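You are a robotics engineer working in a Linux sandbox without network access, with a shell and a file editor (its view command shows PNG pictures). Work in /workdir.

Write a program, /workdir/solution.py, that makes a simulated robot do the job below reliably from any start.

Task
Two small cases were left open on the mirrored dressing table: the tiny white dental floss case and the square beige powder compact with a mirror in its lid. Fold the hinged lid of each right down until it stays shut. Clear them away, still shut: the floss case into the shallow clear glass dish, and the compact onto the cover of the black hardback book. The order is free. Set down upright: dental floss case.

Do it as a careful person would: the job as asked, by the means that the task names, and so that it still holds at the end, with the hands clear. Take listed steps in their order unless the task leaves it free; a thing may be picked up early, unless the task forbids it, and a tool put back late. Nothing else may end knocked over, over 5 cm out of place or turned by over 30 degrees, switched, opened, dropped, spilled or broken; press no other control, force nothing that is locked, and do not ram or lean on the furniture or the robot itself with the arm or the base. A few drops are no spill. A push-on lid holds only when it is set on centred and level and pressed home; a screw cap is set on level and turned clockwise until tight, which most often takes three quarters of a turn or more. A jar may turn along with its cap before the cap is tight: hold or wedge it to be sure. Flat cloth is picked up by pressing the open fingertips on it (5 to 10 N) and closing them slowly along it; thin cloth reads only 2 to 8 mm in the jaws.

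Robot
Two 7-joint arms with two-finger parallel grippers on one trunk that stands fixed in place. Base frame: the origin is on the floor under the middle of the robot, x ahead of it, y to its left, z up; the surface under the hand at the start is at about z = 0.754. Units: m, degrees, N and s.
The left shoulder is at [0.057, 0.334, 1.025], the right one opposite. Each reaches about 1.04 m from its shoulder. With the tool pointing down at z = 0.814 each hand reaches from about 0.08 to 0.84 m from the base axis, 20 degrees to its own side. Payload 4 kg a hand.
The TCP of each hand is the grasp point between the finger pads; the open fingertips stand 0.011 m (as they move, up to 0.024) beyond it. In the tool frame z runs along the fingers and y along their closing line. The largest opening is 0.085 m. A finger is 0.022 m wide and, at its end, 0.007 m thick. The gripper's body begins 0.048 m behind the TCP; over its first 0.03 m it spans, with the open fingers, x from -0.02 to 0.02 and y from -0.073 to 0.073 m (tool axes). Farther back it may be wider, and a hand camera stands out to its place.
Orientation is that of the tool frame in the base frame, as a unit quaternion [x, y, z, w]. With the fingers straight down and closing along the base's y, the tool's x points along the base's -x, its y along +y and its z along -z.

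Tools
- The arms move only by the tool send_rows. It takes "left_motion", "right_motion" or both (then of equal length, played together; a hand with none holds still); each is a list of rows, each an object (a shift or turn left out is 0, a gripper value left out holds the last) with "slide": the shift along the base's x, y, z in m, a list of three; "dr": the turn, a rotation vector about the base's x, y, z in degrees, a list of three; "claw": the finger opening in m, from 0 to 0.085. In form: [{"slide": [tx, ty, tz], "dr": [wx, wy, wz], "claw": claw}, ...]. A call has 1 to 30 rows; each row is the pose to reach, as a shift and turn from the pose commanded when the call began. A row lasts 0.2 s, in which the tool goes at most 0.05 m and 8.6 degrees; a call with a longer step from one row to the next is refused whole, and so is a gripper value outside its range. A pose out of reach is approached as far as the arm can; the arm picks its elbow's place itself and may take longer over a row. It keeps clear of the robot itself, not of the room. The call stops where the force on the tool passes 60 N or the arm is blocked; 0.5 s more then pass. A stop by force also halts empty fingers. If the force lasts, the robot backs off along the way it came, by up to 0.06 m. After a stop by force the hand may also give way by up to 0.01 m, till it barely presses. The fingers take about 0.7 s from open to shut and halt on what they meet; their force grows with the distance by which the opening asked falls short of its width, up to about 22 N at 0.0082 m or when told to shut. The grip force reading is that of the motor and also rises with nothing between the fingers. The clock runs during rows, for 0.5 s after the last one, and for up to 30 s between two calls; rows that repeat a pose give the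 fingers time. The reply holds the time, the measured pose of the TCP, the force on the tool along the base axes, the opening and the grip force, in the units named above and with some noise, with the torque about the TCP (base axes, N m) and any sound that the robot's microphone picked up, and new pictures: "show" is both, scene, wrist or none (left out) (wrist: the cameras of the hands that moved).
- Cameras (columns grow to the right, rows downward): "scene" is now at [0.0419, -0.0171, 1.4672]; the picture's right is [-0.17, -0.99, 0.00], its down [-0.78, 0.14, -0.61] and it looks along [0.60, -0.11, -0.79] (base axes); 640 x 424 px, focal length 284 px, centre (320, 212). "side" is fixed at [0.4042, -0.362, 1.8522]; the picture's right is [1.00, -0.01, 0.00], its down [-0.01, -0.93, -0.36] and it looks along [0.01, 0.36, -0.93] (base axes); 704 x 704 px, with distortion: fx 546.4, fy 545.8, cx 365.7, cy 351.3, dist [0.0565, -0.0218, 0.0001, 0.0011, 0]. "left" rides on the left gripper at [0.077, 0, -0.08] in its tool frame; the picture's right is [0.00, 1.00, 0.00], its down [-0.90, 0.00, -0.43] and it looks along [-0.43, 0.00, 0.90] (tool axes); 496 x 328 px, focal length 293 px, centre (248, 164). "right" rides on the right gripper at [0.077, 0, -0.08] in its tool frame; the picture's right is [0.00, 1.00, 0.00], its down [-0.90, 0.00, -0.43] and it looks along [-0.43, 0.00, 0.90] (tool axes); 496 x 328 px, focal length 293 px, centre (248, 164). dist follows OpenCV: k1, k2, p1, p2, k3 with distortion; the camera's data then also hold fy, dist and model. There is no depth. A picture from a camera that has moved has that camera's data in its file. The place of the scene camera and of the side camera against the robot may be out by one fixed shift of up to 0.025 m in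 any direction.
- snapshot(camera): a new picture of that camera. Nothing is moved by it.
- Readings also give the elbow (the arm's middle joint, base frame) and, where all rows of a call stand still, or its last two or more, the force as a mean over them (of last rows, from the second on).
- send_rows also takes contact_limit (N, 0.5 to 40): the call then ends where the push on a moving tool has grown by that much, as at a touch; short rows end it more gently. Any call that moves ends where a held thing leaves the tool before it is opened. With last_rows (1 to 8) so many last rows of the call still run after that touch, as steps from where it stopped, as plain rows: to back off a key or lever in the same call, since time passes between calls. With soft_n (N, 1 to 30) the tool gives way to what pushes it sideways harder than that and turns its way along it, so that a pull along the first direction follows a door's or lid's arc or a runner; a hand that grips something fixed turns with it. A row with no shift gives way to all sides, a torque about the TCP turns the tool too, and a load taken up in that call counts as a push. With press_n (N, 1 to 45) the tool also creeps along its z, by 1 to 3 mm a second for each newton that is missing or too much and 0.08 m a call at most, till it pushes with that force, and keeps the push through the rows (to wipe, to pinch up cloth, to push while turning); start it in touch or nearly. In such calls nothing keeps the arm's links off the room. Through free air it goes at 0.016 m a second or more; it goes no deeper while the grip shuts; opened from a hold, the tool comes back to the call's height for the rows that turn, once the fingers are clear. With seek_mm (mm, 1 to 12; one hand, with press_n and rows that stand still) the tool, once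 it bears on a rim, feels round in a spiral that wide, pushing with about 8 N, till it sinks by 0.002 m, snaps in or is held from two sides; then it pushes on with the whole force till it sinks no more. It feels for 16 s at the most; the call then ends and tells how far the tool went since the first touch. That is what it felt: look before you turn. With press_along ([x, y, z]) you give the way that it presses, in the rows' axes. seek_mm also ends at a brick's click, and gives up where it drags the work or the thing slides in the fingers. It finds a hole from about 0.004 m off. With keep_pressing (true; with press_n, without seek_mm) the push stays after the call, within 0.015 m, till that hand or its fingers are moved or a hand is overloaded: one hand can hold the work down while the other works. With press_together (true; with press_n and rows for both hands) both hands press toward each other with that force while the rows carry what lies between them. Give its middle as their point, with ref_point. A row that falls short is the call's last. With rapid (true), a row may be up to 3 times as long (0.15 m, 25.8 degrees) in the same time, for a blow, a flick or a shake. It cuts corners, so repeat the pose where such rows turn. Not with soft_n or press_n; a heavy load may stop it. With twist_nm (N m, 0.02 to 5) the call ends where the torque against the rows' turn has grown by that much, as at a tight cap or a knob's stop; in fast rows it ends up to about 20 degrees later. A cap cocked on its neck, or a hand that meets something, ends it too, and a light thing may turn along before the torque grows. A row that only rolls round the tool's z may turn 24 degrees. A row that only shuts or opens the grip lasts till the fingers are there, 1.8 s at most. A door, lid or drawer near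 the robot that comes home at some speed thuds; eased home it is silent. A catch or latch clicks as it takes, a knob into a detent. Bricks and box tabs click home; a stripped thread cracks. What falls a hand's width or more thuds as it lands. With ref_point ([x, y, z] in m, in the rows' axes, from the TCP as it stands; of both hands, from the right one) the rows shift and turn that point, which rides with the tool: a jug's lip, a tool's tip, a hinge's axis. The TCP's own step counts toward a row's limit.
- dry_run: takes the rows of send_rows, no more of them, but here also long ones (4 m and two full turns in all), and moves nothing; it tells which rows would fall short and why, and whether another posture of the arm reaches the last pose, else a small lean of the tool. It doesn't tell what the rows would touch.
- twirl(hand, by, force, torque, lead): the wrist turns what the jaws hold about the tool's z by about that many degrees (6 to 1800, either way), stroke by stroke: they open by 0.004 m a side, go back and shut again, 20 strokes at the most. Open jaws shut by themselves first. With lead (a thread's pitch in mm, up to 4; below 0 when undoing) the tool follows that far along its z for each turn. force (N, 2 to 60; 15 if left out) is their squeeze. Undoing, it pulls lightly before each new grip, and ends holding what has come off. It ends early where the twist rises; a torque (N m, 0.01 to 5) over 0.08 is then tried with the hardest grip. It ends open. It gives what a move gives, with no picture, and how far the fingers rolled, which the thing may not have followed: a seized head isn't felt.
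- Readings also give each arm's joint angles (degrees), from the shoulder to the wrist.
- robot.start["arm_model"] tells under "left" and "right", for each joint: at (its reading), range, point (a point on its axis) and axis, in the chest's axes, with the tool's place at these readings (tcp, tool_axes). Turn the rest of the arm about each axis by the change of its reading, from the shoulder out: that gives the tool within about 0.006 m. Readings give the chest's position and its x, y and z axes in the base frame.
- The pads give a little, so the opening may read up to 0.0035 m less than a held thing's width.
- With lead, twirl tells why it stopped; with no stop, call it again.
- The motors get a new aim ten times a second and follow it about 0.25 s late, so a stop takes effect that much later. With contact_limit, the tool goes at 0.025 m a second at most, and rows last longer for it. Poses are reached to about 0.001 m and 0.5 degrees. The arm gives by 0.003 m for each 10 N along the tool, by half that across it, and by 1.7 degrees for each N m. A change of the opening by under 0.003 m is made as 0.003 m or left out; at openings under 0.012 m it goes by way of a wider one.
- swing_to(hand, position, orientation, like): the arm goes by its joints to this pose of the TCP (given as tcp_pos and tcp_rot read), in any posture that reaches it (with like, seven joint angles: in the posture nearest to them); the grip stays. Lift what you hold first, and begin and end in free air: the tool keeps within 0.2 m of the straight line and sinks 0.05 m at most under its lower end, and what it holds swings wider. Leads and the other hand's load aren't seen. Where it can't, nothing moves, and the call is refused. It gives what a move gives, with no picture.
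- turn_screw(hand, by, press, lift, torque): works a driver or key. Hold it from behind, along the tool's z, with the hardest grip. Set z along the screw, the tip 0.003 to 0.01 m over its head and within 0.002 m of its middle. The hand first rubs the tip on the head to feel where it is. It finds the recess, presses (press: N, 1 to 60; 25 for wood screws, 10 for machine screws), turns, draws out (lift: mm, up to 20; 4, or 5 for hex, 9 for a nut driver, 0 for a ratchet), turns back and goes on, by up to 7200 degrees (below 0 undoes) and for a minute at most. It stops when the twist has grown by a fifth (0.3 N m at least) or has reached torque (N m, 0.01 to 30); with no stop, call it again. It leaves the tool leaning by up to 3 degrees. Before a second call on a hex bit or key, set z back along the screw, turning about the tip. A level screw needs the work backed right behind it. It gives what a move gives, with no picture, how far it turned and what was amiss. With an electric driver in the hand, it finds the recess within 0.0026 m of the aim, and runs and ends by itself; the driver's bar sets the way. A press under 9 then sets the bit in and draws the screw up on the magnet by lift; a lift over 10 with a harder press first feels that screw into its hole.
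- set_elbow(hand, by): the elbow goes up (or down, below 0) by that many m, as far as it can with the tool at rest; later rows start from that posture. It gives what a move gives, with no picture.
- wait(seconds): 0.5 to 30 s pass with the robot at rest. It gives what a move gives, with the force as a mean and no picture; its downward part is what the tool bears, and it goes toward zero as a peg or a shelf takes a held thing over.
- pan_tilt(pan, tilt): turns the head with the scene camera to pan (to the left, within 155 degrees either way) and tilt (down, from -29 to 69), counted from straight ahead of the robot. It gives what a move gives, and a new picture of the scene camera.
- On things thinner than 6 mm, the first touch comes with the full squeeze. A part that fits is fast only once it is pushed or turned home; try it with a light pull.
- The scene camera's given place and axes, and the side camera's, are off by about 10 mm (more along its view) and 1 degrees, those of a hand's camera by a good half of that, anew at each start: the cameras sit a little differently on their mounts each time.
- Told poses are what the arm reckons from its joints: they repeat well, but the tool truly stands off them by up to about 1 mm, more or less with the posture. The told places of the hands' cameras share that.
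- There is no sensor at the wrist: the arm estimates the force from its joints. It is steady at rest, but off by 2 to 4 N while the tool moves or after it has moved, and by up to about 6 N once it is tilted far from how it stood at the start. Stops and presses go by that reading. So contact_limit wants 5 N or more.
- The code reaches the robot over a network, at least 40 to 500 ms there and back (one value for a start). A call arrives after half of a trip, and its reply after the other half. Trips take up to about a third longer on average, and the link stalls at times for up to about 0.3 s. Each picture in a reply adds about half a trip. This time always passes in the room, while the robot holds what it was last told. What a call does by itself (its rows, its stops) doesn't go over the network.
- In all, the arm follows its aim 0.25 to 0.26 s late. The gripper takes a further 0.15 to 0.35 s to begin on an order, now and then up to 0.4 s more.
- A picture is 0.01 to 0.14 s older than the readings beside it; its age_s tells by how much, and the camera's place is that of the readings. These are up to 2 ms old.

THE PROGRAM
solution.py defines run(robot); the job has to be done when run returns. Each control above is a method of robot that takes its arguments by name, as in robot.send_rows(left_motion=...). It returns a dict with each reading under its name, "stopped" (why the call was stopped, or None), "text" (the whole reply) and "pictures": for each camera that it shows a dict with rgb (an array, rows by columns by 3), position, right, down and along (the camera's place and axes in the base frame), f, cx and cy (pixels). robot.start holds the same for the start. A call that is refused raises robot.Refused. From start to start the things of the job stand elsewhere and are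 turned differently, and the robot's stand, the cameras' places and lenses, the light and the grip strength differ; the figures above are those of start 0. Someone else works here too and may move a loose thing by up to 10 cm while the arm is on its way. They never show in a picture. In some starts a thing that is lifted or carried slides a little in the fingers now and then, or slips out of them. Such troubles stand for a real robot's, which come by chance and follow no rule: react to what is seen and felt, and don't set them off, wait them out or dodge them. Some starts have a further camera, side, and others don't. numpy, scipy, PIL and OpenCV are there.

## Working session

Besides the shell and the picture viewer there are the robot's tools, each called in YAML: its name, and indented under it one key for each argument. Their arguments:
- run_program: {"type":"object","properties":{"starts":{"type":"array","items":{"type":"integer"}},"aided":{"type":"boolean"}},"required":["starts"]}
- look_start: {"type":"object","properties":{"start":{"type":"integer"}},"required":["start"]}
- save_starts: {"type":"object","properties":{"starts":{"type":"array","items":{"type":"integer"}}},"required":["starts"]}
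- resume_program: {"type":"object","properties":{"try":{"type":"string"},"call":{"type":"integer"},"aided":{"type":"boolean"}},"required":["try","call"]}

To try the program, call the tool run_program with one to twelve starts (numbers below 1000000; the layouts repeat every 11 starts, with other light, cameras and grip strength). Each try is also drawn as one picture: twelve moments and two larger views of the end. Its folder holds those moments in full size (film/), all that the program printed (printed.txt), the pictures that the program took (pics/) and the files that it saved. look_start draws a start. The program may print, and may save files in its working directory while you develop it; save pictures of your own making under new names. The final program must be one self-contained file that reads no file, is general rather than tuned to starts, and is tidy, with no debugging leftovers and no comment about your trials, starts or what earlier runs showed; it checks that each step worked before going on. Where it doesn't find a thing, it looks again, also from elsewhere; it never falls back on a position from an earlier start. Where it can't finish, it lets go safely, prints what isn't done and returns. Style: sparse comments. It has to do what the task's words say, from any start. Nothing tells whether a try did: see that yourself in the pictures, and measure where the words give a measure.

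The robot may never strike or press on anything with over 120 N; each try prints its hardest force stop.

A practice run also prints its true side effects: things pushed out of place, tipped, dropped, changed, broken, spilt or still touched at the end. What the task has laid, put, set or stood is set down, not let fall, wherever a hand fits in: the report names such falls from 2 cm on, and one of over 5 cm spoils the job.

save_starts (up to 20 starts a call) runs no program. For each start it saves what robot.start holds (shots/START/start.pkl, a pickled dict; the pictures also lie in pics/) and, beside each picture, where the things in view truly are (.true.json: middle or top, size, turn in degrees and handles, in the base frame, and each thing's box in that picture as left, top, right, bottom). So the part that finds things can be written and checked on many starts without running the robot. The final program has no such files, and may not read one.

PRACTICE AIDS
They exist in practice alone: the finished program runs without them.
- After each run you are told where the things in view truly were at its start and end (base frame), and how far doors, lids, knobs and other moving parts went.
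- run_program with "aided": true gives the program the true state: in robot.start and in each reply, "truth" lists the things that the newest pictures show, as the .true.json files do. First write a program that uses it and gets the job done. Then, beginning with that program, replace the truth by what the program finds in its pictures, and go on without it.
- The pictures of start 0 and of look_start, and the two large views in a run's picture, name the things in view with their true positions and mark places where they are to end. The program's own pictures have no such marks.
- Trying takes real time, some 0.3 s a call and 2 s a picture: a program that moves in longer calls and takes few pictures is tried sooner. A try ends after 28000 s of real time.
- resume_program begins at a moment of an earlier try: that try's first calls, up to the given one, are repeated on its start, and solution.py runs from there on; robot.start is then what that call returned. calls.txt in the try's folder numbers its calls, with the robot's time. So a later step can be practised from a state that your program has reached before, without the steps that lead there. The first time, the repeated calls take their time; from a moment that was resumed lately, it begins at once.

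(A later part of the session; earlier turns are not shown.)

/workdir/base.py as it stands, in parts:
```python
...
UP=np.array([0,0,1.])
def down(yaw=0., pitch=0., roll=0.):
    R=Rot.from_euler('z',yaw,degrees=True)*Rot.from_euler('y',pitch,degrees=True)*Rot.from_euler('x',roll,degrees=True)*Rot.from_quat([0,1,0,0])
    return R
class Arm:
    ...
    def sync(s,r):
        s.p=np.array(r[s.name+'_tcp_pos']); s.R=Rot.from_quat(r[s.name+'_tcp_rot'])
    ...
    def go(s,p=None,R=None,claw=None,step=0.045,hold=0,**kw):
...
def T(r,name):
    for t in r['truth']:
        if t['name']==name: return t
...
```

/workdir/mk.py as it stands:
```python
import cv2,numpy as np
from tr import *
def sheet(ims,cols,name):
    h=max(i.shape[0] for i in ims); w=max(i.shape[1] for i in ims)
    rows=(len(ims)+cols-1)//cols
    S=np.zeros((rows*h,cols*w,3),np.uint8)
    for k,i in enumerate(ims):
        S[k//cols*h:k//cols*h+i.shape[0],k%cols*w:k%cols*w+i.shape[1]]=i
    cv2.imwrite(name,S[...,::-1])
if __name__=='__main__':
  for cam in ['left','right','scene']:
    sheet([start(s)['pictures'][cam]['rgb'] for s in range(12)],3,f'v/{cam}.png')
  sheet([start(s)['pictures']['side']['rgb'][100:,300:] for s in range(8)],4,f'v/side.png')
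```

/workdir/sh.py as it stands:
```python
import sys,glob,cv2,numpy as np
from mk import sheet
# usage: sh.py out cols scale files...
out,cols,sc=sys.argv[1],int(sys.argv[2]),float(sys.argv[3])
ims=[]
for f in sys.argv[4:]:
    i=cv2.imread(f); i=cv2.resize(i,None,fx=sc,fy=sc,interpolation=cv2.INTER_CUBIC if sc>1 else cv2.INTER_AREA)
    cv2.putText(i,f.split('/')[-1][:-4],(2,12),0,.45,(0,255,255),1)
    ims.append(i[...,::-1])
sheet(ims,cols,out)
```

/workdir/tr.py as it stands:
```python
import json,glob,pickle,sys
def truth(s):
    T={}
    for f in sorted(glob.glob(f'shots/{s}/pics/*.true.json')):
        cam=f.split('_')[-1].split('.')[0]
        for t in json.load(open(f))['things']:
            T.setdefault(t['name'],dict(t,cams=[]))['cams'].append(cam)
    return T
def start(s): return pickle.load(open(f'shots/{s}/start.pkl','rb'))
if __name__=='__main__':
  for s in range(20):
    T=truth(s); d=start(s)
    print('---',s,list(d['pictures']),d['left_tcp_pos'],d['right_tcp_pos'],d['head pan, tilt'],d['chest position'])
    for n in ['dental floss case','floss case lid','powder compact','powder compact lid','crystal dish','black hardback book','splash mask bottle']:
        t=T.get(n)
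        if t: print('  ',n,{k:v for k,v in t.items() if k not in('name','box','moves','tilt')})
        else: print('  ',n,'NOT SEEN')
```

run_program:
  starts: [9,4]
  aided: true

```text
start 9: the program ran to its end; ended at 26 s after 16 calls; force stops 0; side effects: none; picture: runs/005_start9/film.png
truly, at the start (base frame, m): floss case lid middle [0.477, -0.286, 0.781], turned to 100.7 degrees (shut 0.0, open 115.0); powder compact lid middle [0.48, 0.22, 0.845], turned to 100.0 degrees (shut 0.0, open 125.0); dental floss case middle [0.494, -0.285, 0.767], turned 94.0 degrees; crystal dish middle [0.496, -0.521, 0.816], turned 1.0 degrees; powder compact middle [0.465, 0.26, 0.805], turned 111.0 degrees; black hardback book middle [0.736, 0.339, 0.878], turned 180.0 degrees; bottle cap middle [0.585, 0.28, 0.932], turned -150.0 degrees; splash mask bottle middle [0.585, 0.28, 0.867], turned -150.0 degrees; jar lid middle [0.616, 0.318, 0.829], turned -90.0 degrees; small glass jar middle [0.616, 0.318, 0.816], turned -90.0 degrees; gold bead bracelet middle [0.709, 0.173, 0.839], turned -140.0 degrees; gold beaded ring middle [0.69, 0.112, 0.837], turned 180.0 degrees; purple stone middle [0.742, 0.117, 0.888], turned -156.0 degrees; jar lid middle [0.599, 0.11, 0.774], turned -90.0 degrees; book cover middle [0.738, 0.339, 0.886], turned to -0.0 degrees (shut 0.0, open 175.0); jewelry box top drawer middle [0.734, 0.15, 0.837], slid to 0.0 (shut 0.0, open 0.095)
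truly, at the end (base frame, m): floss case lid middle [0.465, -0.343, 0.781], turned to 101.2 degrees (shut 0.0, open 115.0); powder compact lid middle [0.48, 0.22, 0.845], turned to 100.0 degrees (shut 0.0, open 125.0); dental floss case middle [0.479, -0.353, 0.767], turned 56.0 degrees; crystal dish middle [0.496, -0.521, 0.816], turned 1.0 degrees; powder compact middle [0.465, 0.26, 0.805], turned 111.0 degrees; black hardback book middle [0.736, 0.339, 0.878], turned 180.0 degrees; bottle cap middle [0.585, 0.28, 0.932], turned -150.0 degrees; torn-off sachet strip middle [0.557, -0.114, 0.754], its own corners [[0.604, -0.094, 0.754], [0.499, -0.112, 0.754], [0.497, -0.135, 0.754], [0.62, -0.113, 0.754]], 100% lying open; wooden incense holder middle [0.662, -0.247, 0.763], turned -177.0 degrees; splash mask bottle middle [0.585, 0.28, 0.867], turned -150.0 degrees; small porcelain jug middle [0.73, -0.338, 0.795], turned -172.0 degrees; dressing table top right drawer middle [0.558, -0.497, 0.689], slid to 0.0 (shut 0.0, open 0.273); jar lid middle [0.616, 0.318, 0.829], turned -90.0 degrees; dressing table wide drawer middle [0.569, -0.077, 0.662], slid to 0.0 (shut 0.0, open 0.257); small glass jar middle [0.616, 0.318, 0.816], turned -90.0 degrees; lower mask half middle [0.711, -0.129, 0.755], its own corners [[0.675, -0.07, 0.755], [0.664, -0.178, 0.755], [0.739, -0.239, 0.755], [0.762, -0.027, 0.755]], 100% lying open
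truly, parts that move: floss case lid turns from 0 (shut) to 115 (open) degrees: 100.7 at the start, 100.7 to 101.2 on the way, 101.2 at the end; powder compact lid turns from 0 (shut) to 125 (open) degrees: 100 at the start, 100 to 100 on the way, 100 at the end; book cover turns from 0 (shut) to 175 (open) degrees: -0 at the start, -0 to -0 on the way, -0 at the end; jewelry box top drawer slides from 0 (shut) to 95 (open) mm: 0 at the start, 0 to 0 on the way, 0 at the end; dressing table top right drawer slides from 0 (shut) to 273 (open) mm: 0 at the start, 0 to 0 on the way, 0 at the end; dressing table wide drawer slides from 0 (shut) to 257 (open) mm: 0 at the start, 0 to 0 on the way, 0 at the end
 tcp [0.4553, -0.2874, 0.8007] F [0.8, 1.6, 1.0] w 0.0 ([0.479, -0.353, 0.767], 56.0, 0) 101.2 []
(3, 1) tcp [0.4583, -0.2871, 0.802] F [0.5, 1.4, 0.1] w 0.0 ([0.479, -0.353, 0.767], 56.0, 0) 101.2 []
(2, 3) tcp [0.4607, -0.2876, 0.8054] F [1.3, 0.4, 0.4] w 0.0 ([0.479, -0.353, 0.767], 56.0, 0) 101.2 []
(2, 3) tcp [0.4626, -0.2877, 0.8083] F [0.7, 0.4, -0.4] w 0.0 ([0.479, -0.353, 0.767], 56.0, 0) 101.2 []
(2, 3) tcp [0.4641, -0.2878, 0.8109] F [1.4, 1.8, -0.1] w 0.0 ([0.479, -0.353, 0.767], 56.0, 0) 101.2 []
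(3, 3) tcp [0.4671, -0.2867, 0.8138] F [2.5, 0.1, -0.7] w 0.0 ([0.479, -0.353, 0.767], 56.0, 0) 101.2 []
(3, 2) tcp [0.4708, -0.2873, 0.8159] F [0.2, 1.1, -0.1] w 0.0 ([0.479, -0.353, 0.767], 56.0, 0) 101.2 []
(3, 1) tcp [0.4735, -0.2862, 0.8173] F [1.6, 1.5, 0.2] w 0.0 ([0.479, -0.353, 0.767], 56.0, 0) 101.2 []
(3, 1) tcp [0.4765, -0.2864, 0.8179] F [1.6, 0.6, 0.2] w 0.0 ([0.479, -0.353, 0.767], 56.0, 0) 101.2 []
(3, 0) tcp [0.4797, -0.2869, 0.8182] F [0.1, -0.5, 0.0] w 0.0 ([0.479, -0.353, 0.767], 56.0, 0) 101.2 []
(3, 0) tcp [0.4827, -0.2862, 0.8184] F [1.8, 1.2, 0.1] w 0.0 ([0.479, -0.353, 0.767], 56.0, 0) 101.2 []
(3, 0) tcp [0.4855, -0.2865, 0.8184] F [0.7, 1.4, 0.6] w 0.0 ([0.479, -0.353, 0.767], 56.0, 0) 101.2 []
(3, 0) tcp [0.4887, -0.2857, 0.8178] F [-0.9, 0.4, -0.2] w 0.0 ([0.479, -0.353, 0.767], 56.0, 0) 101.2 []
(3, 0) tcp [0.4917, -0.2851, 0.8186] F [-0.9, 1.8, -0.9] w 0.0 ([0.479, -0.353, 0.767], 56.0, 0) 101.2 []
back tcp [0.476, -0.287, 0.8379] F [1.3, 0.2, 0.2] w 0.0 ([0.479, -0.353, 0.767], 56.0, 0) 101.2 []

start 4: the program ran to its end; ended at 36 s after 23 calls; force stops 0; side effects: none; picture: runs/005_start4/film.png
truly, at the start (base frame, m): floss case lid middle [0.451, -0.22, 0.781], turned to 100.7 degrees (shut 0.0, open 115.0); powder compact lid middle [0.502, 0.339, 0.845], turned to 100.0 degrees (shut 0.0, open 125.0); dental floss case middle [0.468, -0.224, 0.767], turned 76.0 degrees; crystal dish middle [0.524, -0.379, 0.816], turned 40.0 degrees; powder compact middle [0.467, 0.364, 0.805], turned 144.0 degrees; black hardback book middle [0.737, 0.389, 0.878], turned 180.0 degrees; bottle cap middle [0.586, 0.33, 0.932], turned -150.0 degrees; splash mask bottle middle [0.586, 0.33, 0.867], turned -150.0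 degrees; jar lid middle [0.616, 0.368, 0.829], turned -90.0 degrees; small glass jar middle [0.616, 0.368, 0.816], turned -90.0 degrees; jar lid middle [0.599, 0.16, 0.774], turned -90.0 degrees; gold bead bracelet middle [0.709, 0.223, 0.839], turned -140.0 degrees; book cover middle [0.738, 0.389, 0.886], turned to -0.0 degrees (shut 0.0, open 175.0); gold beaded ring middle [0.69, 0.162, 0.837], turned 180.0 degrees; black jar middle [0.599, 0.16, 0.766], turned -90.0 degrees; purple stone middle [0.742, 0.167, 0.888], turned -156.0 degrees
truly, at the end (base frame, m): floss case lid middle [0.473, -0.226, 0.783], turned to -0.0 degrees (shut 0.0, open 115.0); powder compact lid middle [0.502, 0.339, 0.845], turned to 100.0 degrees (shut 0.0, open 125.0); dental floss case middle [0.473, -0.226, 0.767], turned 76.0 degrees; crystal dish middle [0.524, -0.379, 0.816], turned 40.0 degrees; powder compact middle [0.467, 0.364, 0.805], turned 144.0 degrees; black hardback book middle [0.737, 0.389, 0.878], turned 180.0 degrees; bottle cap middle [0.586, 0.33, 0.932], turned -150.0 degrees; torn-off sachet strip middle [0.557, -0.064, 0.754], its own corners [[0.604, -0.044, 0.754], [0.499, -0.062, 0.754], [0.497, -0.085, 0.754], [0.62, -0.063, 0.754]], 100% lying open; wooden incense holder middle [0.662, -0.197, 0.763], turned -177.0 degrees; splash mask bottle middle [0.586, 0.33, 0.867], turned -150.0 degrees; small porcelain jug middle [0.73, -0.288, 0.795], turned -172.0 degrees; jar lid middle [0.616, 0.368, 0.829], turned -90.0 degrees; dressing table top right drawer middle [0.558, -0.447, 0.689], slid to 0.0 (shut 0.0, open 0.273); small glass jar middle [0.616, 0.368, 0.816], turned -90.0 degrees; dressing table wide drawer middle [0.569, -0.027, 0.662],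 slid to 0.0 (shut 0.0, open 0.257); lower mask half middle [0.711, -0.079, 0.755], its own corners [[0.675, -0.02, 0.755], [0.664, -0.128, 0.755], [0.739, -0.189, 0.755], [0.762, 0.023, 0.755]], 100% lying open
truly, parts that move: floss case lid turns from 0 (shut) to 115 (open) degrees: 100.7 at the start, -0 to 100.7 on the way, -0 at the end; powder compact lid turns from 0 (shut) to 125 (open) degrees: 100 at the start, 100 to 100 on the way, 100 at the end; book cover turns from 0 (shut) to 175 (open) degrees: -0 at the start, -0 to -0 on the way, -0 at the end; dressing table wide drawer slides from 0 (shut) to 257 (open) mm: 0 at the start, 0 to 0 on the way, 0 at the end; dressing table top right drawer slides from 0 (shut) to 273 (open) mm: 0 at the start, 0 to 0 on the way, 0 at the end
grip tcp [0.4448, -0.2183, 0.8021] F [-1.3, -0.9, -0.5] w 0.0341 ([0.468, -0.225, 0.768], 76.0, 0) 100.7 []
10 tcp [0.45, -0.2197, 0.8035] F [-1.0, -0.8, -0.2] w 0.0341 ([0.47, -0.224, 0.768], 76.0, 1) 94.4 []
20 tcp [0.4554, -0.2208, 0.8053] F [-1.9, -1.9, 1.1] w 0.0341 ([0.47, -0.225, 0.768], 76.0, 0) 84.6 []
30 tcp [0.4606, -0.2223, 0.8061] F [-2.5, -1.9, 2.9] w 0.0341 ([0.471, -0.225, 0.768], 76.0, 2) 72.4 []
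40 tcp [0.4664, -0.2233, 0.8061] F [-2.5, -2.0, 2.2] w 0.0341 ([0.471, -0.225, 0.768], 76.0, 1) 64.0 []
50 tcp [0.4707, -0.2243, 0.8053] F [-1.8, -1.6, 4.1] w 0.0341 ([0.47, -0.224, 0.768], 76.0, 3) 51.7 []
open tcp [0.4716, -0.2241, 0.8042] F [-0.9, -2.0, 0.8] w 0.0504 ([0.471, -0.224, 0.767], 76.0, 0) 54.3 []
up tcp [0.4719, -0.2245, 0.834] F [0.8, -1.8, -0.8] w 0.0504 ([0.471, -0.224, 0.767], 76.0, 0) 54.3 []
grip tcp [0.4528, -0.2206, 0.8043] F [-1.9, -1.4, 1.4] w 0.0341 ([0.471, -0.226, 0.768], 77.0, 0) 52.4 []
10 tcp [0.4587, -0.2218, 0.8057] F [-2.8, -1.0, 1.4] w 0.0341 ([0.472, -0.225, 0.768], 77.0, 0) 42.4 []
20 tcp [0.4639, -0.2231, 0.8062] F [-2.1, -1.8, 3.1] w 0.0341 ([0.473, -0.225, 0.768], 77.0, 2) 31.1 []
30 tcp [0.4694, -0.2244, 0.8059] F [-2.7, -0.8, 3.5] w 0.0341 ([0.473, -0.225, 0.768], 77.0, 1) 21.2 []
40 tcp [0.4746, -0.2252, 0.8045] F [-1.1, -1.4, 5.4] w 0.0341 ([0.473, -0.225, 0.767], 77.0, 1) 11.5 []
50 tcp [0.4796, -0.2269, 0.8029] F [-0.5, -1.1, 1.9] w 0.0341 ([0.473, -0.225, 0.768], 76.0, 2) 1.0 []
open tcp [0.4792, -0.2268, 0.8018] F [-0.4, -1.2, 0.1] w 0.0504 ([0.473, -0.226, 0.767], 76.0, 0) 0.1 []
up tcp [0.4802, -0.2269, 0.8319] F [-0.2, -1.4, -0.4] w 0.0504 ([0.473, -0.226, 0.767], 76.0, 0) 0.1 []
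STOP stopped in row 16 (right hand): the force on the tool changed by as much as was asked; the commanded pose now lies on the row's line, as far along as the tool got 0.01 0.3
press tcp [0.4735, -0.2255, 0.812] F [-1.1, -1.8, 0.4] w 0.0 ([0.473, -0.226, 0.767], 76.0, 0) -0.0 []
 122.1]
right_elbow: [0.323, -0.3819, 1.349]
right joints allow a turn about the tool's z of: [360.0, -80.0]
chest position: [-0.0, 0.0, 1.0248]
chest axes: [[1.0, 0.0, 0.0], [0.0, 1.0, 0.0], [0.0, 0.0, 1.0]]
head pan, tilt: [-3.4, 42.0]
stopped in row 16 (right hand): the force on the tool changed by as much as was asked; the commanded pose now lies on the row's line, as far along as the tool got
up tcp [0.4723, -0.2262, 0.8571] F [-1.0, -3.1, -1.0] w 0.0 ([0.473, -0.226, 0.767], 76.0, 0) -0.0 []
```

```bash
cd /workdir; python3 -c "
from tr import *
for s in range(20):
    d=start(s); P=d['pictures']
    print(s,[round(v) for v in d['left_joint angles']],[round(v) for v in d['right_joint angles']],[(c[0],P[c]['f'],P[c]['cx'],P[c]['rgb'].shape[:2],'dist' in P[c]) for c in ['left','right','scene']])
"
cat >> base.py <<'E'
STD=('time_s','left_','right_','chest','head pan','left joints','right joints')
def extra(r): return [x for x in r['text'].split('\n') if not x.startswith(STD)], [k for k in r if not k.startswith(STD+('text','pictures','truth','stopped'))]
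def rep(r,hand,body,lid,tag=''):
    b,l=T(r,body),T(r,lid)
    print(tag,r[hand+'_tcp_pos'],r[hand+'_wrist_force'],r[hand+'_grip_width'],b and (b['centre'],b['yaw'],b['tilt']),l and l['now'],*[e for e in extra(r) if e])
def tip(w): return np.interp(w,[0,.015,.034,.05,.068,.085],[.0237,.024,.0229,.0207,.0166,.0107])
E
cat > e4.py <<'E'
def run(robot):
    sh={}
    L=Arm(robot,'left',sh); st=robot.start
    N=('left','powder compact','powder compact lid')
    cl=T(st,'powder compact lid'); yaw=T(st,'powder compact')['yaw']
    fr=np.array([np.cos(np.radians(yaw)),np.sin(np.radians(yaw)),0]); piv=np.array(cl['pivot']); ax=np.cross(UP,fr)
    R=down(yaw-180)
    def at(th,rad=.058,off=.008):
        t=np.radians(th); u=fr*np.cos(t)+UP*np.sin(t); n=-fr*np.sin(t)+UP*np.cos(t)
        return piv+u*rad+n*off-fr*.011+UP*.024
    L.go(at(106)+UP*.1,R,claw=0); r=L.go(at(106),show='wrist'); rep(r,*N)
    for th in [80,60,40,30,20,10]:
        r=L.go(at(th),step=.005,show='wrist'); rep(r,*N,th)
    r=L.go(L.p+UP*.02,show='wrist'); rep(r,*N,'up')
    for lim in (5,10):
        r=L.go(piv+fr*.05+UP*.02,contact_limit=lim,step=.002,show='wrist'); rep(r,*N,'press')
        r=L.go(L.p+UP*.02,show='wrist'); rep(r,*N,'up')
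    c=np.array(T(r,'powder compact')['centre'])
    L.go(c+UP*.1,claw=.085,hold=2,show='wrist')
    L.go([c[0],c[1],.803+.0166]); r=L.go(claw=0,hold=1,show='wrist'); rep(r,*N,'grip'); print(r['left_gripper_force'])
    r=L.go(L.p+UP*.03,show='wrist'); rep(r,*N,'lift')
    r=L.go(L.p-UP*.035,contact_limit=6,step=.003,show='wrist'); rep(r,*N,'down')
    r=L.go(claw=.085,hold=1,show='wrist'); rep(r,*N,'open')
    r=L.go(L.p+UP*.12,show='wrist'); rep(r,*N,'up')
    print(robot.dry_run(left_motion=[{'slide':[.35,0,0]}]))
    print(robot.dry_run(left_motion=[{'slide':[.05,0,0]}]))
E
cat base.py e4.py > solution.py
```

```text
0 [-40, 27, -71, 86, 25, 86, 149] [7, 21, -32, 83, 11, 79, 141] [('l', 293.0, 248.0, (328, 496), False), ('r', 293.0, 248.0, (328, 496), False), ('s', 284.3, 320.0, (424, 640), False)]
1 [-29, 17, -45, 89, 12, 79, 163] [3, 17, -32, 78, 9, 88, 146] [('l', 293.0, 248.0, (328, 496), False), ('r', 293.0, 248.0, (328, 496), False), ('s', 249.9, 320.0, (424, 640), False)]
2 [-36, 23, -53, 81, 19, 85, 164] [42, 15, 0, 79, 0, 87, 138] [('l', 293.0, 248.0, (328, 496), False), ('r', 293.0, 248.0, (328, 496), False), ('s', 315.2, 320.0, (424, 640), False)]
3 [124, -47, 68, 92, 44, 104, 130] [-1, 26, 43, 75, -17, 86, -138] [('l', 293.0, 248.0, (328, 496), False), ('r', 293.0, 248.0, (328, 496), False), ('s', 245.8, 320.0, (424, 640), False)]
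4 [-22, 15, -34, 92, 9, 75, 167] [-2, 19, -40, 80, 12, 85, 142] [('l', 293.0, 248.0, (328, 496), False), ('r', 293.0, 248.0, (328, 496), False), ('s', 284.3, 320.0, (424, 640), False)]
5 [-30, 25, -75, 88, 24, 85, 134] [1, 20, -38, 83, 12, 81, 141] [('l', 293.0, 248.0, (328, 496), False), ('r', 293.0, 248.0, (328, 496), False), ('s', 250.6, 320.0, (424, 640), False)]
6 [-19, 12, -27, 82, 5, 88, 172] [5, 23, -35, 85, 13, 77, 139] [('l', 293.0, 248.0, (328, 496), False), ('r', 293.0, 248.0, (328, 496), False), ('s', 247.4, 320.0, (424, 640), False)]
7 [2, 7, -17, 88, 2, 86, 161] [-7, 31, -45, 75, 21, 83, 144] [('l', 293.0, 248.0, (328, 496), False), ('r', 293.0, 248.0, (328, 496), False), ('s', 331.7, 320.0, (424, 640), False)]
8 [-2, 10, -27, 84, 5, 87, 155] [8, 24, -34, 82, 13, 78, 138] [('l', 293.0, 248.0, (328, 496), False), ('r', 293.0, 248.0, (328, 496), False), ('s', 291.9, 320.0, (424, 640), False)]
9 [-7, 23, -33, 78, 12, 82, 155] [-33, 21, -73, 86, 20, 88, 140] [('l', 293.0, 248.0, (328, 496), False), ('r', 293.0, 248.0, (328, 496), False), ('s', 299.6, 320.0, (424, 640), False)]
10 [-10, 12, -38, 88, 8, 82, 152] [-2, 16, -36, 76, 9, 91, 147] [('l', 293.0, 248.0, (328, 496), False), ('r', 293.0, 248.0, (328, 496), False), ('s', 269.3, 320.0, (424, 640), False)]
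11 [49, 14, 61, 86, -12, 87, -168] [2, 23, -40, 83, 14, 80, 138] [('l', 293.0, 248.0, (328, 496), False), ('r', 293.0, 248.0, (328, 496), False), ('s', 331.5, 320.0, (424, 640), False)]
12 [-43, 40, -74, 82, 38, 86, 150] [6, 17, -29, 75, 8, 90, 146] [('l', 293.0, 248.0, (328, 496), False), ('r', 293.0, 248.0, (328, 496), False), ('s', 269.3, 320.0, (424, 640), False)]
13 [-36, 40, -76, 78, 39, 91, 144] [2, 31, -36, 73, 18, 82, 144] [('l', 293.0, 248.0, (328, 496), False), ('r', 293.0, 248.0, (328, 496), False), ('s', 318.9, 320.0, (424, 640), False)]
14 [32, 32, 72, 83, -31, 86, -140] [44, 18, 0, 69, 0, 93, 135] [('l', 293.0, 248.0, (328, 496), False), ('r', 293.0, 248.0, (328, 496), False), ('s', 251.7, 320.0, (424, 640), False)]
15 [-8, 11, -34, 86, 6, 85, 154] [0, 20, -39, 81, 13, 83, 141] [('l', 293.0, 248.0, (328, 496), False), ('r', 293.0, 248.0, (328, 496), False), ('s', 275.2, 320.0, (424, 640), False)]
16 [-42, 26, -90, 85, 26, 95, 134] [15, 21, -23, 80, 8, 81, 142] [('l', 293.0, 248.0, (328, 496), False), ('r', 293.0, 248.0, (328, 496), False), ('s', 300.6, 320.0, (424, 640), False)]
17 [30, 26, 53, 88, -20, 77, -155] [22, 24, -17, 76, 7, 81, 141] [('l', 293.0, 248.0, (328, 496), False), ('r', 293.0, 248.0, (328, 496), False), ('s', 319.1, 320.0, (424, 640), False)]
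18 [131, -32, 78, 91, 31, 96, 128] [-26, 32, -65, 84, 29, 82, 141] [('l', 293.0, 248.0, (328, 496), False), ('r', 293.0, 248.0, (328, 496), False), ('s', 279.2, 320.0, (424, 640), False)]
19 [-14, 10, -39, 89, 6, 83, 155] [-5, 19, -41, 88, 13, 78, 142] [('l', 293.0, 248.0, (328, 496), False), ('r', 293.0, 248.0, (328, 496), False), ('s', 275.2, 320.0, (424, 640), False)]
```

run_program:
  starts: [0]
  aided: true

```text
start 0: the program ran to its end; ended at 47 s after 22 calls; force stops 0; side effects: none; picture: runs/006_start0/film.png
truly, at the start (base frame, m): floss case lid middle [0.475, -0.16, 0.781], turned to 100.7 degrees (shut 0.0, open 115.0); powder compact lid middle [0.495, 0.336, 0.845], turned to 100.0 degrees (shut 0.0, open 125.0); dental floss case middle [0.491, -0.154, 0.767], turned 109.0 degrees; crystal dish middle [0.57, -0.428, 0.816], turned 104.0 degrees; powder compact middle [0.456, 0.354, 0.805], turned 155.0 degrees; black hardback book middle [0.736, 0.339, 0.878], turned 180.0 degrees; bottle cap middle [0.585, 0.28, 0.932], turned -150.0 degrees; splash mask bottle middle [0.585, 0.28, 0.867], turned -150.0 degrees; jar lid middle [0.616, 0.318, 0.829], turned -90.0 degrees; small glass jar middle [0.616, 0.318, 0.816], turned -90.0 degrees; torn-off sachet strip middle [0.557, -0.114, 0.754], its own corners [[0.604, -0.094, 0.754], [0.499, -0.112, 0.754], [0.497, -0.135, 0.754], [0.62, -0.113, 0.754]], 100% lying open; torn mask sachet middle [0.52, 0.005, 0.758], its own corners [[0.59, -0.06, 0.757], [0.594, 0.065, 0.757], [0.453, 0.069, 0.76], [0.447, -0.055, 0.759]], 100% lying open; used backing paper middle [0.544, 0.001, 0.763], its own corners [[0.481, 0.043, 0.764], [0.495, 0.045, 0.764], [0.533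, -0.051, 0.765], [0.518, -0.053, 0.761]], 58% lying open; book cover middle [0.738, 0.339, 0.886], turned to -0.0 degrees (shut 0.0, open 175.0); flower stopper middle [0.691, 0.016, 0.851], turned -128.0 degrees; jar lid middle [0.565, 0.54, 0.839], turned -90.0 degrees
truly, at the end (base frame, m): floss case lid middle [0.475, -0.16, 0.781], turned to 100.7 degrees (shut 0.0, open 115.0); powder compact lid middle [0.455, 0.355, 0.814], turned to -0.0 degrees (shut 0.0, open 125.0); dental floss case middle [0.491, -0.154, 0.767], turned 109.0 degrees; crystal dish middle [0.57, -0.428, 0.816], turned 104.0 degrees; powder compact middle [0.455, 0.354, 0.805], turned 155.0 degrees; black hardback book middle [0.736, 0.339, 0.878], turned 180.0 degrees; bottle cap middle [0.585, 0.28, 0.932], turned -150.0 degrees; splash mask bottle middle [0.585, 0.28, 0.867], turned -150.0 degrees; jar lid middle [0.616, 0.318, 0.829], turned -90.0 degrees; small glass jar middle [0.616, 0.318, 0.816], turned -90.0 degrees; jar lid middle [0.565, 0.54, 0.839], turned -90.0 degrees; bamboo stirrer middle [0.441, 0.56, 0.803], turned 3.0 degrees; clay mask jar middle [0.565, 0.54, 0.821], turned -90.0 degrees; dressing table top left drawer middle [0.557, 0.347, 0.689], slid to 0.0 (shut 0.0, open 0.273); book cover middle [0.738, 0.339, 0.886], turned to -0.0 degrees (shut 0.0, open 175.0); green hardback book middle [0.736, 0.353, 0.852], turned -180.0 degrees
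truly, parts that move: floss case lid turns from 0 (shut) to 115 (open) degrees: 100.7 at the start, 100.7 to 100.7 on the way, 100.7 at the end; powder compact lid turns from 0 (shut) to 125 (open) degrees: 100 at the start, -0 to 100 on the way, -0 at the end; book cover turns from 0 (shut) to 175 (open) degrees: -0 at the start, -0 to -0 on the way, -0 at the end; dressing table top left drawer slides from 0 (shut) to 273 (open) mm: 0 at the start, 0 to 0 on the way, 0 at the end
moves': 'turns', 'axis': [0.33, -0.94, 0.0], 'pivot': [0.484, -0.157, 0.775], 'now': 100.7, 'shut_open': [0.0, 115.0]}, {'name': 'powder compact lid', 'centre': [0.455, 0.355, 0.814], 'handles': [[0.422, 0.37, 0.814]], 'moves': 'turns', 'axis': [0.42, 0.91, 0.0], 'pivot': [0.486, 0.34, 0.811], 'now': -0.0, 'shut_open': [0.0, 125.0]}, {'name': 'dental floss case', 'centre': [0.491, -0.154, 0.767], 'size': [0.034, 0.015, 0.027], 'yaw': 109.0, 'tilt': 0, 'foot_top_z': [0.754, 0.781]}, {'name': 'crystal dish', 'centre': [0.57, -0.428, 0.816], 'size': [0.088, 0.086, 0.031], 'yaw': 104.0, 'tilt': 0, 'foot_top_z': [0.8, 0.831]}, {'name': 'powder compact', 'centre': [0.455, 0.354, 0.805], 'size': [0.068, 0.068, 0.011], 'yaw': 155.0, 'tilt': 0, 'foot_top_z': [0.8, 0.811]}, {'name': 'black hardback book', 'centre': [0.736, 0.339, 0.878], 'size': [0.139, 0.2, 0.013], 'yaw': 180.0, 'tilt': 0, 'foot_top_z': [0.872, 0.885]}, {'name': 'bottle cap', 'centre': [0.585, 0.28, 0.932], 'size': [0.025, 0.025, 0.03], 'yaw': -150.0, 'tilt': 0, 'foot_top_z': [0.917, 0.947]}, {'name': 'splash mask bottle', 'centre': [0.585, 0.28, 0.867], 'size': [0.044, 0.044, 0.134], 'yaw': -150.0, 'tilt': 0, 'foot_top_z': [0.8, 0.934]}, {'name': 'jar lid', 'centre': [0.616, 0.318, 0.829], 'size': [0.036, 0.036, 0.012], 'yaw': -90.0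, 'tilt': 0, 'foot_top_z': [0.822, 0.835]}, {'name': 'small glass jar', 'centre': [0.616, 0.318, 0.816], 'size': [0.036, 0.036, 0.032], 'yaw': -90.0, 'tilt': 0, 'foot_top_z': [0.8, 0.832]}, {'name': 'jar lid', 'centre': [0.565, 0.54, 0.839], 'size': [0.068, 0.068, 0.014], 'yaw': -90.0, 'tilt': 0, 'foot_top_z': [0.832, 0.846]}, {'name': 'bamboo stirrer', 'centre': [0.441, 0.56, 0.803], 'size': [0.151, 0.02, 0.006], 'yaw': 3.0, 'tilt': 0, 'foot_top_z': [0.8, 0.806]}, {'name': 'clay mask jar', 'centre': [0.565, 0.54, 0.821], 'size': [0.068, 0.068, 0.043], 'yaw': -90.0, 'tilt': 0, 'foot_top_z': [0.8, 0.843]}, {'name': 'dressing table top left drawer', 'centre': [0.557, 0.347, 0.689], 'handles': [[0.397, 0.347, 0.708]], 'moves': 'slides', 'axis': [-1.0, 0.0, 0.0], 'now': 0.0, 'shut_open': [0.0, 0.273]}, {'name': 'book cover', 'centre': [0.738, 0.339, 0.886], 'handles': [[0.804, 0.339, 0.886]], 'moves': 'turns', 'axis': [-0.01, -1.0, 0.0], 'pivot': [0.67, 0.34, 0.886], 'now': -0.0, 'shut_open': [0.0, 175.0]}, {'name': 'green hardback book', 'centre': [0.736, 0.353, 0.852], 'size': [0.152, 0.222, 0.04], 'yaw': -180.0, 'tilt': 0, 'foot_top_z': [0.832, 0.872]}], 'pictures': {}}
```

```bash
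cd /workdir; cut -c1-700 runs/006_start0/printed.txt | cut -c1-330 | head -19; grep -o "'text': [^}]\{0,600\}" runs/006_start0/printed.txt | cut -c1-700; tail -2 runs/006_start0/printed.txt | cut -c1-900;  python3 sh.py v/a.png 3 1 $(ls runs/006_start0/pics/0*_left.png | sed -n '6p;9p;14p;15p;16p;19p')
```

```text
 [0.5181, 0.3252, 0.888] [-0.8, 0.5, 1.2] 0.0 ([0.456, 0.354, 0.805], 155.0, 0) 100.0
80 [0.4949, 0.336, 0.8935] [1.0, -0.3, 0.7] 0.0 ([0.456, 0.354, 0.805], 155.0, 0) 82.4
60 [0.4766, 0.3447, 0.8892] [1.0, -0.6, 0.6] 0.0 ([0.456, 0.354, 0.805], 155.0, 0) 62.2
40 [0.4616, 0.3518, 0.8782] [0.3, -0.6, 0.6] 0.0 ([0.456, 0.354, 0.805], 155.0, 0) 42.4
30 [0.4545, 0.3554, 0.8702] [0.3, 0.1, 1.3] 0.0 ([0.456, 0.354, 0.805], 155.0, 0) 31.5
20 [0.4496, 0.357, 0.8622] [-0.5, 0.0, 1.2] 0.0 ([0.456, 0.354, 0.805], 155.0, 0) 21.9
10 [0.446, 0.3591, 0.853] [-0.3, 0.4, 1.4] 0.0 ([0.456, 0.354, 0.805], 155.0, 0) 12.2
up [0.4466, 0.3585, 0.8735] [-1.1, -0.1, -0.3] 0.0 ([0.456, 0.354, 0.805], 155.0, 0) 12.2
STOP stopped in row 19 (left hand): the force on the tool changed by as much as was asked; the commanded pose now lies on the row's line, as far along as the tool got 0.0093 0.3
press [0.4426, 0.3609, 0.8403] [-0.4, 0.2, 1.4] 0.0 ([0.456, 0.354, 0.805], 155.0, 0) -0.0 ['heard: thud', "stopped in row 19 (left hand): the force on the tool changed by as much as was asked; the commanded pose now lies on the row's line, as far along as the tool got"] ['heard']
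up [0.4425, 0.3606, 0.8606] [-1.0, 0.1, -0.5] 0.0 ([0.456, 0.354, 0.805], 155.0, 0) -0.0
STOP stopped in row 14 (left hand): the force on the tool changed by as much as was asked; the commanded pose now lies on the row's line, as far along as the tool got 0.0094 0.0
press [0.4419, 0.3606, 0.8404] [0.0, 0.1, 1.4] 0.0 ([0.456, 0.354, 0.805], 155.0, 0) -0.0 ["stopped in row 14 (left hand): the force on the tool changed by as much as was asked; the commanded pose now lies on the row's line, as far along as the tool got"]
up [0.4425, 0.3605, 0.8606] [0.0, -0.7, -0.8] 0.0 ([0.456, 0.354, 0.805], 155.0, 0) -0.0
grip [0.4564, 0.3534, 0.8194] [-0.4, 0.4, 0.2] 0.068 ([0.456, 0.354, 0.805], 155.0, 0) -0.0
21.4
lift [0.4565, 0.3537, 0.8497] [0.1, 1.5, -1.0] 0.068 ([0.456, 0.354, 0.836], 155.0, 0) -0.0
STOP stopped in row 12 (left hand): the force on the tool changed by as much as was asked; the commanded pose now lies on the row's line, as far along as the tool got 0.0047 0.2
down [0.4559, 0.354, 0.8193] [0.2, 0.5, 1.8] 0.068 ([0.455, 0.354, 0.805], 155.0, 0) -0.0 ["stopped in row 12 (left hand): the force on the tool changed by as much as was asked; the commanded pose now lies on the row's line, as far along as the tool got"]
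'text': 'left hand would fall short: row 1 (row 1: joint 7 at its end (1 is at the shoulder); short by 0.122 m and 0.0 degrees; no clear posture reaches the last pose from here; it does with the tool turned by [10.0, -28.0, 0.0] degrees about the base axes)', 'left hand would fall short': 'row 1 (row 1: joint 7 at its end (1 is at the shoulder); short by 0.122 m and 0.0 degrees; no clear posture reaches the last pose from here; it does with the tool turned by [10.0, -28.0, 0.0] degrees about the base axes)', 'truth': [{'name': 'floss case lid', 'centre': [0.475, -0.16, 0.781], 'handles': [[0.473, -0.1
'text': 'every row is in reach', 'every row is in reach': '', 'truth': [{'name': 'floss case lid', 'centre': [0.475, -0.16, 0.781], 'handles': [[0.473, -0.16, 0.789]], 'moves': 'turns', 'axis': [0.33, -0.94, 0.0], 'pivot': [0.484, -0.157, 0.775], 'now': 100.7, 'shut_open': [0.0, 115.0]
{'stopped': None, 'text': 'left hand would fall short: row 1 (row 1: joint 7 at its end (1 is at the shoulder); short by 0.122 m and 0.0 degrees; no clear posture reaches the last pose from here; it does with the tool turned by [10.0, -28.0, 0.0] degrees about the base axes)', 'left hand would fall short': 'row 1 (row 1: joint 7 at its end (1 is at the shoulder); short by 0.122 m and 0.0 degrees; no clear posture reaches the last pose from here; it does with the tool turned by [10.0, -28.0, 0.0] degrees about the base axes)', 'truth': [{'name': 'floss case lid', 'centre': [0.475, -0.16, 0.781], 'handles': [[0.473, -0.16, 0.789]], 'moves': 'turns', 'axis': [0.33, -0.94, 0.0], 'pivot': [0.484, -0.157, 0.775], 'now': 100.7, 'shut_open': [0.0, 115.0]}, {'name': 'powder compact lid', 'centre': [0.455, 0.355, 0.814], 'handles': [[0.422, 0.37, 0.814]], 'moves': 'turns', 'axis': [0.42, 0.91, 0.0
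{'stopped': None, 'text': 'every row is in reach', 'every row is in reach': '', 'truth': [{'name': 'floss case lid', 'centre': [0.475, -0.16, 0.781], 'handles': [[0.473, -0.16, 0.789]], 'moves': 'turns', 'axis': [0.33, -0.94, 0.0], 'pivot': [0.484, -0.157, 0.775], 'now': 100.7, 'shut_open': [0.0, 115.0]}, {'name': 'powder compact lid', 'centre': [0.455, 0.355, 0.814], 'handles': [[0.422, 0.37, 0.814]], 'moves': 'turns', 'axis': [0.42, 0.91, 0.0], 'pivot': [0.486, 0.34, 0.811], 'now': -0.0, 'shut_open': [0.0, 125.0]}, {'name': 'dental floss case', 'centre': [0.491, -0.154, 0.767], 'size': [0.034, 0.015, 0.027], 'yaw': 109.0, 'tilt': 0, 'foot_top_z': [0.754, 0.781]}, {'name': 'crystal dish', 'centre': [0.57, -0.428, 0.816], 'size': [0.088, 0.086, 0.031], 'yaw': 104.0, 'tilt': 0, 'foot_top_z': [0.8, 0.831]}, {'name': 'powder compact', 'centre': [0.455, 0.354, 0.805], 'size': [0.068, 0.068, 
```

View /workdir/v/a.png

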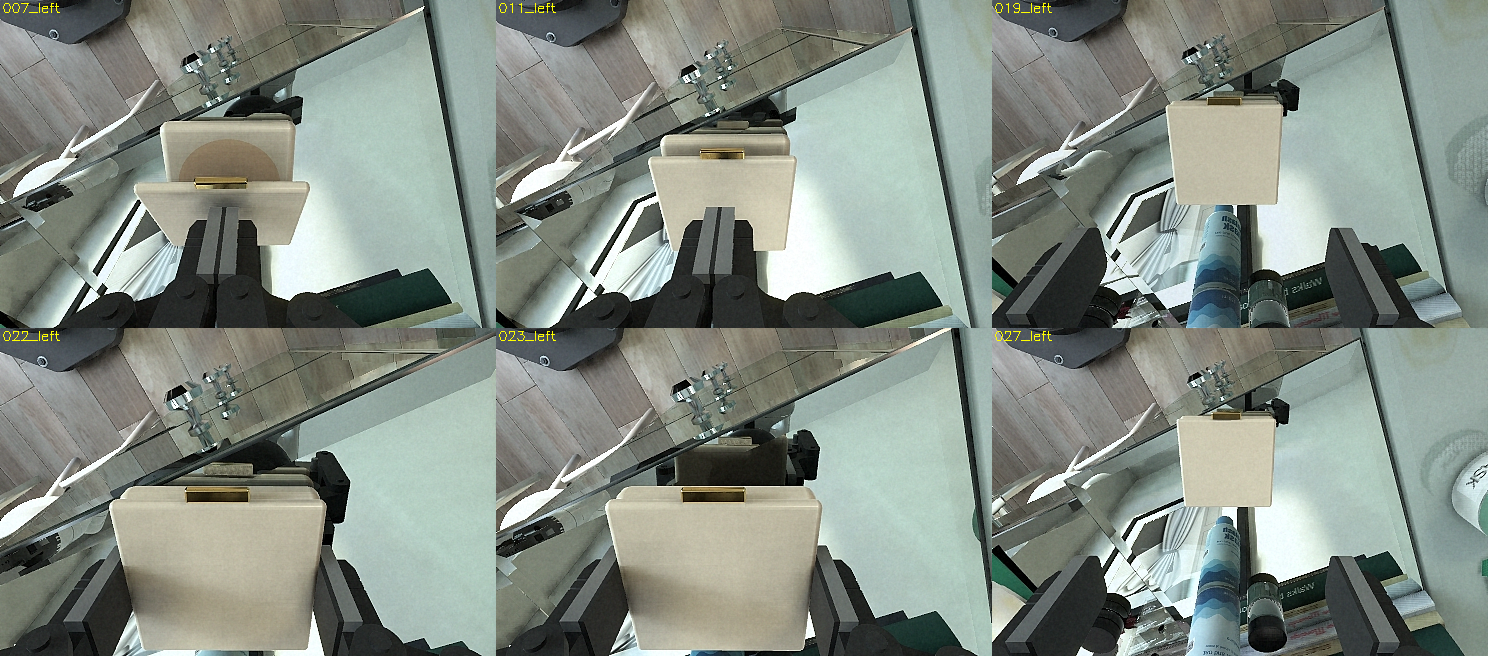

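```bash
cd /workdir; cat > e5.py <<'E'
LOG=[]
HOME={'left':([.42,.32,1.08],-30,[-32,20,-58,90,17,82,125]),'right':([.42,-.22,1.08],-30,[-25,20,-62,88,17,85,112])}
def look(a,tgt,dist,yaw,pitch,tag):
    R=down(yaw,pitch)
    along=R.apply([-.43,0,.9]); cam=np.array(tgt)-along*dist
    p=cam-R.apply([.077,0,-.08])
    r=a.go(p,R,show='wrist',hold=1)
    LOG.append(dict(tag=tag,hand=a.name,pic=r['pictures'][a.name],truth=r['truth'],pos=r[a.name+'_tcp_pos'],rot=r[a.name+'_tcp_rot'],q=r[a.name+'_joint angles'],t=r['time_s']))
    print(tag,[round(v) for v in r[a.name+'_joint angles']],file=F)
    for t in r['truth']: K[t['name']]=t
    return r
K={}
def run(robot):
    global F
    F=open('log.txt','w')
    sh={}
    L=Arm(robot,'left',sh); Rr=Arm(robot,'right',sh)
    for t in robot.start['truth']: K[t['name']]=t
    for a in (L,Rr):
        p,yaw,q=HOME[a.name]
        a.go([min(a.p[0],.45),a.p[1],max(a.p[2],1.08)])
        try:
            r=robot.swing_to(hand=a.name,position=p,orientation=list(down(yaw).as_quat()),like=q); a.sync(r)
            print(a.name,[round(v) for v in robot.start[a.name+'_joint angles']],[round(v) for v in r[a.name+'_joint angles']],r['time_s'],r['stopped'],file=F)
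        except robot.Refused as e: print('refused',e)
    look(Rr,[.54,-.10,.77],.36,0,0,'S0')
    look(Rr,[.54,-.22,.77],.36,-40,12,'S1')
    look(Rr,[.54,-.20,.77],.36,-95,0,'S2')
    f=np.array(K['dental floss case']['centre'])+UP*.01
    look(Rr,f,.2,-95,8,'F0')
    f=np.array(K['dental floss case']['centre'])+UP*.01
    look(Rr,f,.19,-45,22,'F1')
    look(Rr,f,.2,0,8,'F2')
    yaw=(K['dental floss case']['yaw']-90+150)%180-150
    look(Rr,f,.165,yaw,0,'F3')
    Rr.go(Rr.p+UP*.15)
    look(Rr,[.55,-.44,.81],.34,-90,0,'D0')
    look(Rr,[.55,-.44,.81],.34,-45,8,'D1')
    look(Rr,[.55,-.44,.81],.34,0,0,'D2')
    d=np.array(K['crystal dish']['centre'])
    look(Rr,d,.23,0,10,'D3')
    look(Rr,d,.23,-45,15,'D4')
    look(Rr,d,.23,-90,10,'D5')
    look(L,[.54,.35,.81],.36,-10,0,'L0')
    look(L,[.58,.35,.81],.36,-55,10,'L1')
    look(L,[.56,.35,.81],.36,-100,0,'L2')
    c=np.array(K['powder compact']['centre'])+UP*.02
    look(L,c,.25,-90,8,'C0')
    c=np.array(K['powder compact']['centre'])+UP*.02
    look(L,c,.25,-50,18,'C1')
    look(L,c,.25,-10,5,'C2')
    L.go(L.p+UP*.1)
    b=np.array(K['black hardback book']['centre'])
    look(L,b,.3,-20,-10,'B0')
    look(L,b,.3,-60,-5,'B1')
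    pickle.dump(LOG,open('log.pkl','wb')); F.close()
E
cat base.py e5.py > solution.py
```

```text
(no output)
```

run_program:
  starts: [3,11]
  aided: true

```text
start 3: the program ran to its end; ended at 76 s after 27 calls; force stops 0; side effects: none; picture: runs/007_start3/film.png
truly, at the start (base frame, m): floss case lid middle [0.559, -0.046, 0.781], turned to 100.7 degrees (shut 0.0, open 115.0); powder compact lid middle [0.536, 0.415, 0.845], turned to 100.0 degrees (shut 0.0, open 125.0); dental floss case middle [0.566, -0.061, 0.767], turned 25.0 degrees; crystal dish middle [0.663, -0.348, 0.816], turned -5.0 degrees; powder compact middle [0.508, 0.448, 0.805], turned 131.0 degrees; black hardback book middle [0.787, 0.439, 0.878], turned 180.0 degrees; bottle cap middle [0.636, 0.38, 0.932], turned -150.0 degrees; small picture frame middle [0.683, -0.473, 0.856], turned -121.0 degrees; splash mask bottle middle [0.636, 0.38, 0.867], turned -150.0 degrees; jar lid middle [0.666, 0.418, 0.829], turned -90.0 degrees; certificate frame middle [0.799, -0.397, 0.903], turned -96.0 degrees; small glass jar middle [0.666, 0.418, 0.816], turned -90.0 degrees; jar lid middle [0.649, 0.21, 0.774], turned -90.0 degrees; black jar middle [0.649, 0.21, 0.766], turned -90.0 degrees; gold bead bracelet middle [0.759, 0.273, 0.839], turned -140.0 degrees; gold beaded ring middle [0.74, 0.212, 0.837], turned 180.0 degrees
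truly, at the end (base frame, m): floss case lid middle [0.559, -0.046, 0.781], turned to 100.7 degrees (shut 0.0, open 115.0); powder compact lid middle [0.536, 0.415, 0.845], turned to 100.0 degrees (shut 0.0, open 125.0); dental floss case middle [0.566, -0.061, 0.767], turned 25.0 degrees; crystal dish middle [0.663, -0.348, 0.816], turned -5.0 degrees; powder compact middle [0.508, 0.448, 0.805], turned 131.0 degrees; black hardback book middle [0.787, 0.439, 0.878], turned 180.0 degrees; certificate frame middle [0.799, -0.397, 0.903], turned -96.0 degrees; small picture frame middle [0.683, -0.473, 0.856], turned -121.0 degrees; bottle cap middle [0.636, 0.38, 0.932], turned -150.0 degrees; splash mask bottle middle [0.636, 0.38, 0.867], turned -150.0 degrees; small porcelain jug middle [0.78, -0.238, 0.795], turned -172.0 degrees; book cover middle [0.788, 0.439, 0.886], turned to -0.0 degrees (shut 0.0, open 175.0); jar lid middle [0.666, 0.418, 0.829], turned -90.0 degrees; small glass jar middle [0.666, 0.418, 0.816], turned -90.0 degrees; green hardback book middle [0.786, 0.453, 0.852], turned -180.0 degrees; dressing table top right drawer middle [0.608, -0.397, 0.689], slid to 0.0 (shut 0.0, open 0.273)
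truly, parts that move: floss case lid turns from 0 (shut) to 115 (open) degrees: 100.7 at the start, 100.7 to 100.7 on the way, 100.7 at the end; powder compact lid turns from 0 (shut) to 125 (open) degrees: 100 at the start, 100 to 100 on the way, 100 at the end; dressing table wide drawer slides from 0 (shut) to 257 (open) mm: 0 at the start, 0 to 0 on the way, 0 at the end; dressing table top right drawer slides from 0 (shut) to 273 (open) mm: 0 at the start, 0 to 0 on the way, 0 at the end; book cover turns from 0 (shut) to 175 (open) degrees: -0 at the start, -0 to -0 on the way, -0 at the end
STOP None 0.0359 16.6
STOP None 0.0732 61.1
STOP None 0.1215 50.7
STOP None 0.1018 15.5
STOP None 0.0747 6.1
STOP None 0.1248 43.1

start 11: the program ran to its end; ended at 66 s after 27 calls; force stops 0; side effects: none; picture: runs/007_start11/film.png
truly, at the start (base frame, m): floss case lid middle [0.475, -0.16, 0.781], turned to 100.7 degrees (shut 0.0, open 115.0); powder compact lid middle [0.495, 0.336, 0.845], turned to 100.0 degrees (shut 0.0, open 125.0); dental floss case middle [0.491, -0.154, 0.767], turned 109.0 degrees; crystal dish middle [0.57, -0.428, 0.816], turned 104.0 degrees; powder compact middle [0.456, 0.354, 0.805], turned 155.0 degrees; black hardback book middle [0.736, 0.339, 0.878], turned 180.0 degrees; bottle cap middle [0.585, 0.28, 0.932], turned -150.0 degrees; splash mask bottle middle [0.585, 0.28, 0.867], turned -150.0 degrees; torn-off sachet strip middle [0.557, -0.114, 0.754], its own corners [[0.604, -0.094, 0.754], [0.499, -0.112, 0.754], [0.497, -0.135, 0.754], [0.62, -0.113, 0.754]], 100% lying open; jar lid middle [0.616, 0.318, 0.829], turned -90.0 degrees; torn mask sachet middle [0.52, 0.005, 0.758],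 its own corners [[0.59, -0.06, 0.757], [0.594, 0.065, 0.757], [0.453, 0.069, 0.76], [0.447, -0.055, 0.759]], 100% lying open; used backing paper middle [0.544, 0.001, 0.763], its own corners [[0.481, 0.043, 0.764], [0.495, 0.045, 0.764], [0.533, -0.051, 0.765], [0.518, -0.053, 0.761]], 58% lying open; small glass jar middle [0.616, 0.318, 0.816], turned -90.0 degrees; flower stopper middle [0.691, 0.016, 0.851], turned -128.0 degrees; jar lid middle [0.565, 0.54, 0.839], turned -90.0 degrees; book cover middle [0.738, 0.339, 0.886], turned to -0.0 degrees (shut 0.0, open 175.0)
truly, at the end (base frame, m): floss case lid middle [0.475, -0.16, 0.781], turned to 100.7 degrees (shut 0.0, open 115.0); powder compact lid middle [0.495, 0.336, 0.845], turned to 100.0 degrees (shut 0.0, open 125.0); dental floss case middle [0.491, -0.154, 0.767], turned 109.0 degrees; crystal dish middle [0.57, -0.428, 0.816], turned 104.0 degrees; powder compact middle [0.456, 0.354, 0.805], turned 155.0 degrees; black hardback book middle [0.736, 0.339, 0.878], turned 180.0 degrees; small picture frame middle [0.633, -0.573, 0.856], turned -121.0 degrees; bottle cap middle [0.585, 0.28, 0.932], turned -150.0 degrees; certificate frame middle [0.749, -0.497, 0.903], turned -96.0 degrees; book cover middle [0.738, 0.339, 0.886], turned to -0.0 degrees (shut 0.0, open 175.0); green hardback book middle [0.736, 0.353, 0.852], turned -180.0 degrees; splash mask bottle middle [0.585, 0.28, 0.867], turned -150.0 degrees; jar lid middle [0.616, 0.318, 0.829], turned -90.0 degrees; small porcelain jug middle [0.73, -0.338, 0.795], turned -172.0 degrees; beige paperback book middle [0.737, 0.354, 0.825], turned 179.0 degrees; small glass jar middle [0.616, 0.318, 0.816], turned -90.0 degrees
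truly, parts that move: floss case lid turns from 0 (shut) to 115 (open) degrees: 100.7 at the start, 100.7 to 100.7 on the way, 100.7 at the end; powder compact lid turns from 0 (shut) to 125 (open) degrees: 100 at the start, 100 to 100 on the way, 100 at the end; book cover turns from 0 (shut) to 175 (open) degrees: -0 at the start, -0 to -0 on the way, -0 at the end; dressing table wide drawer slides from 0 (shut) to 257 (open) mm: 0 at the start, 0 to 0 on the way, 0 at the end; dressing table top right drawer slides from 0 (shut) to 273 (open) mm: 0 at the start, 0 to 0 on the way, 0 at the end
STOP None 0.0352 16.4
STOP None 0.0726 61.0
STOP None 0.106 49.4
STOP None 0.0478 34.1
```

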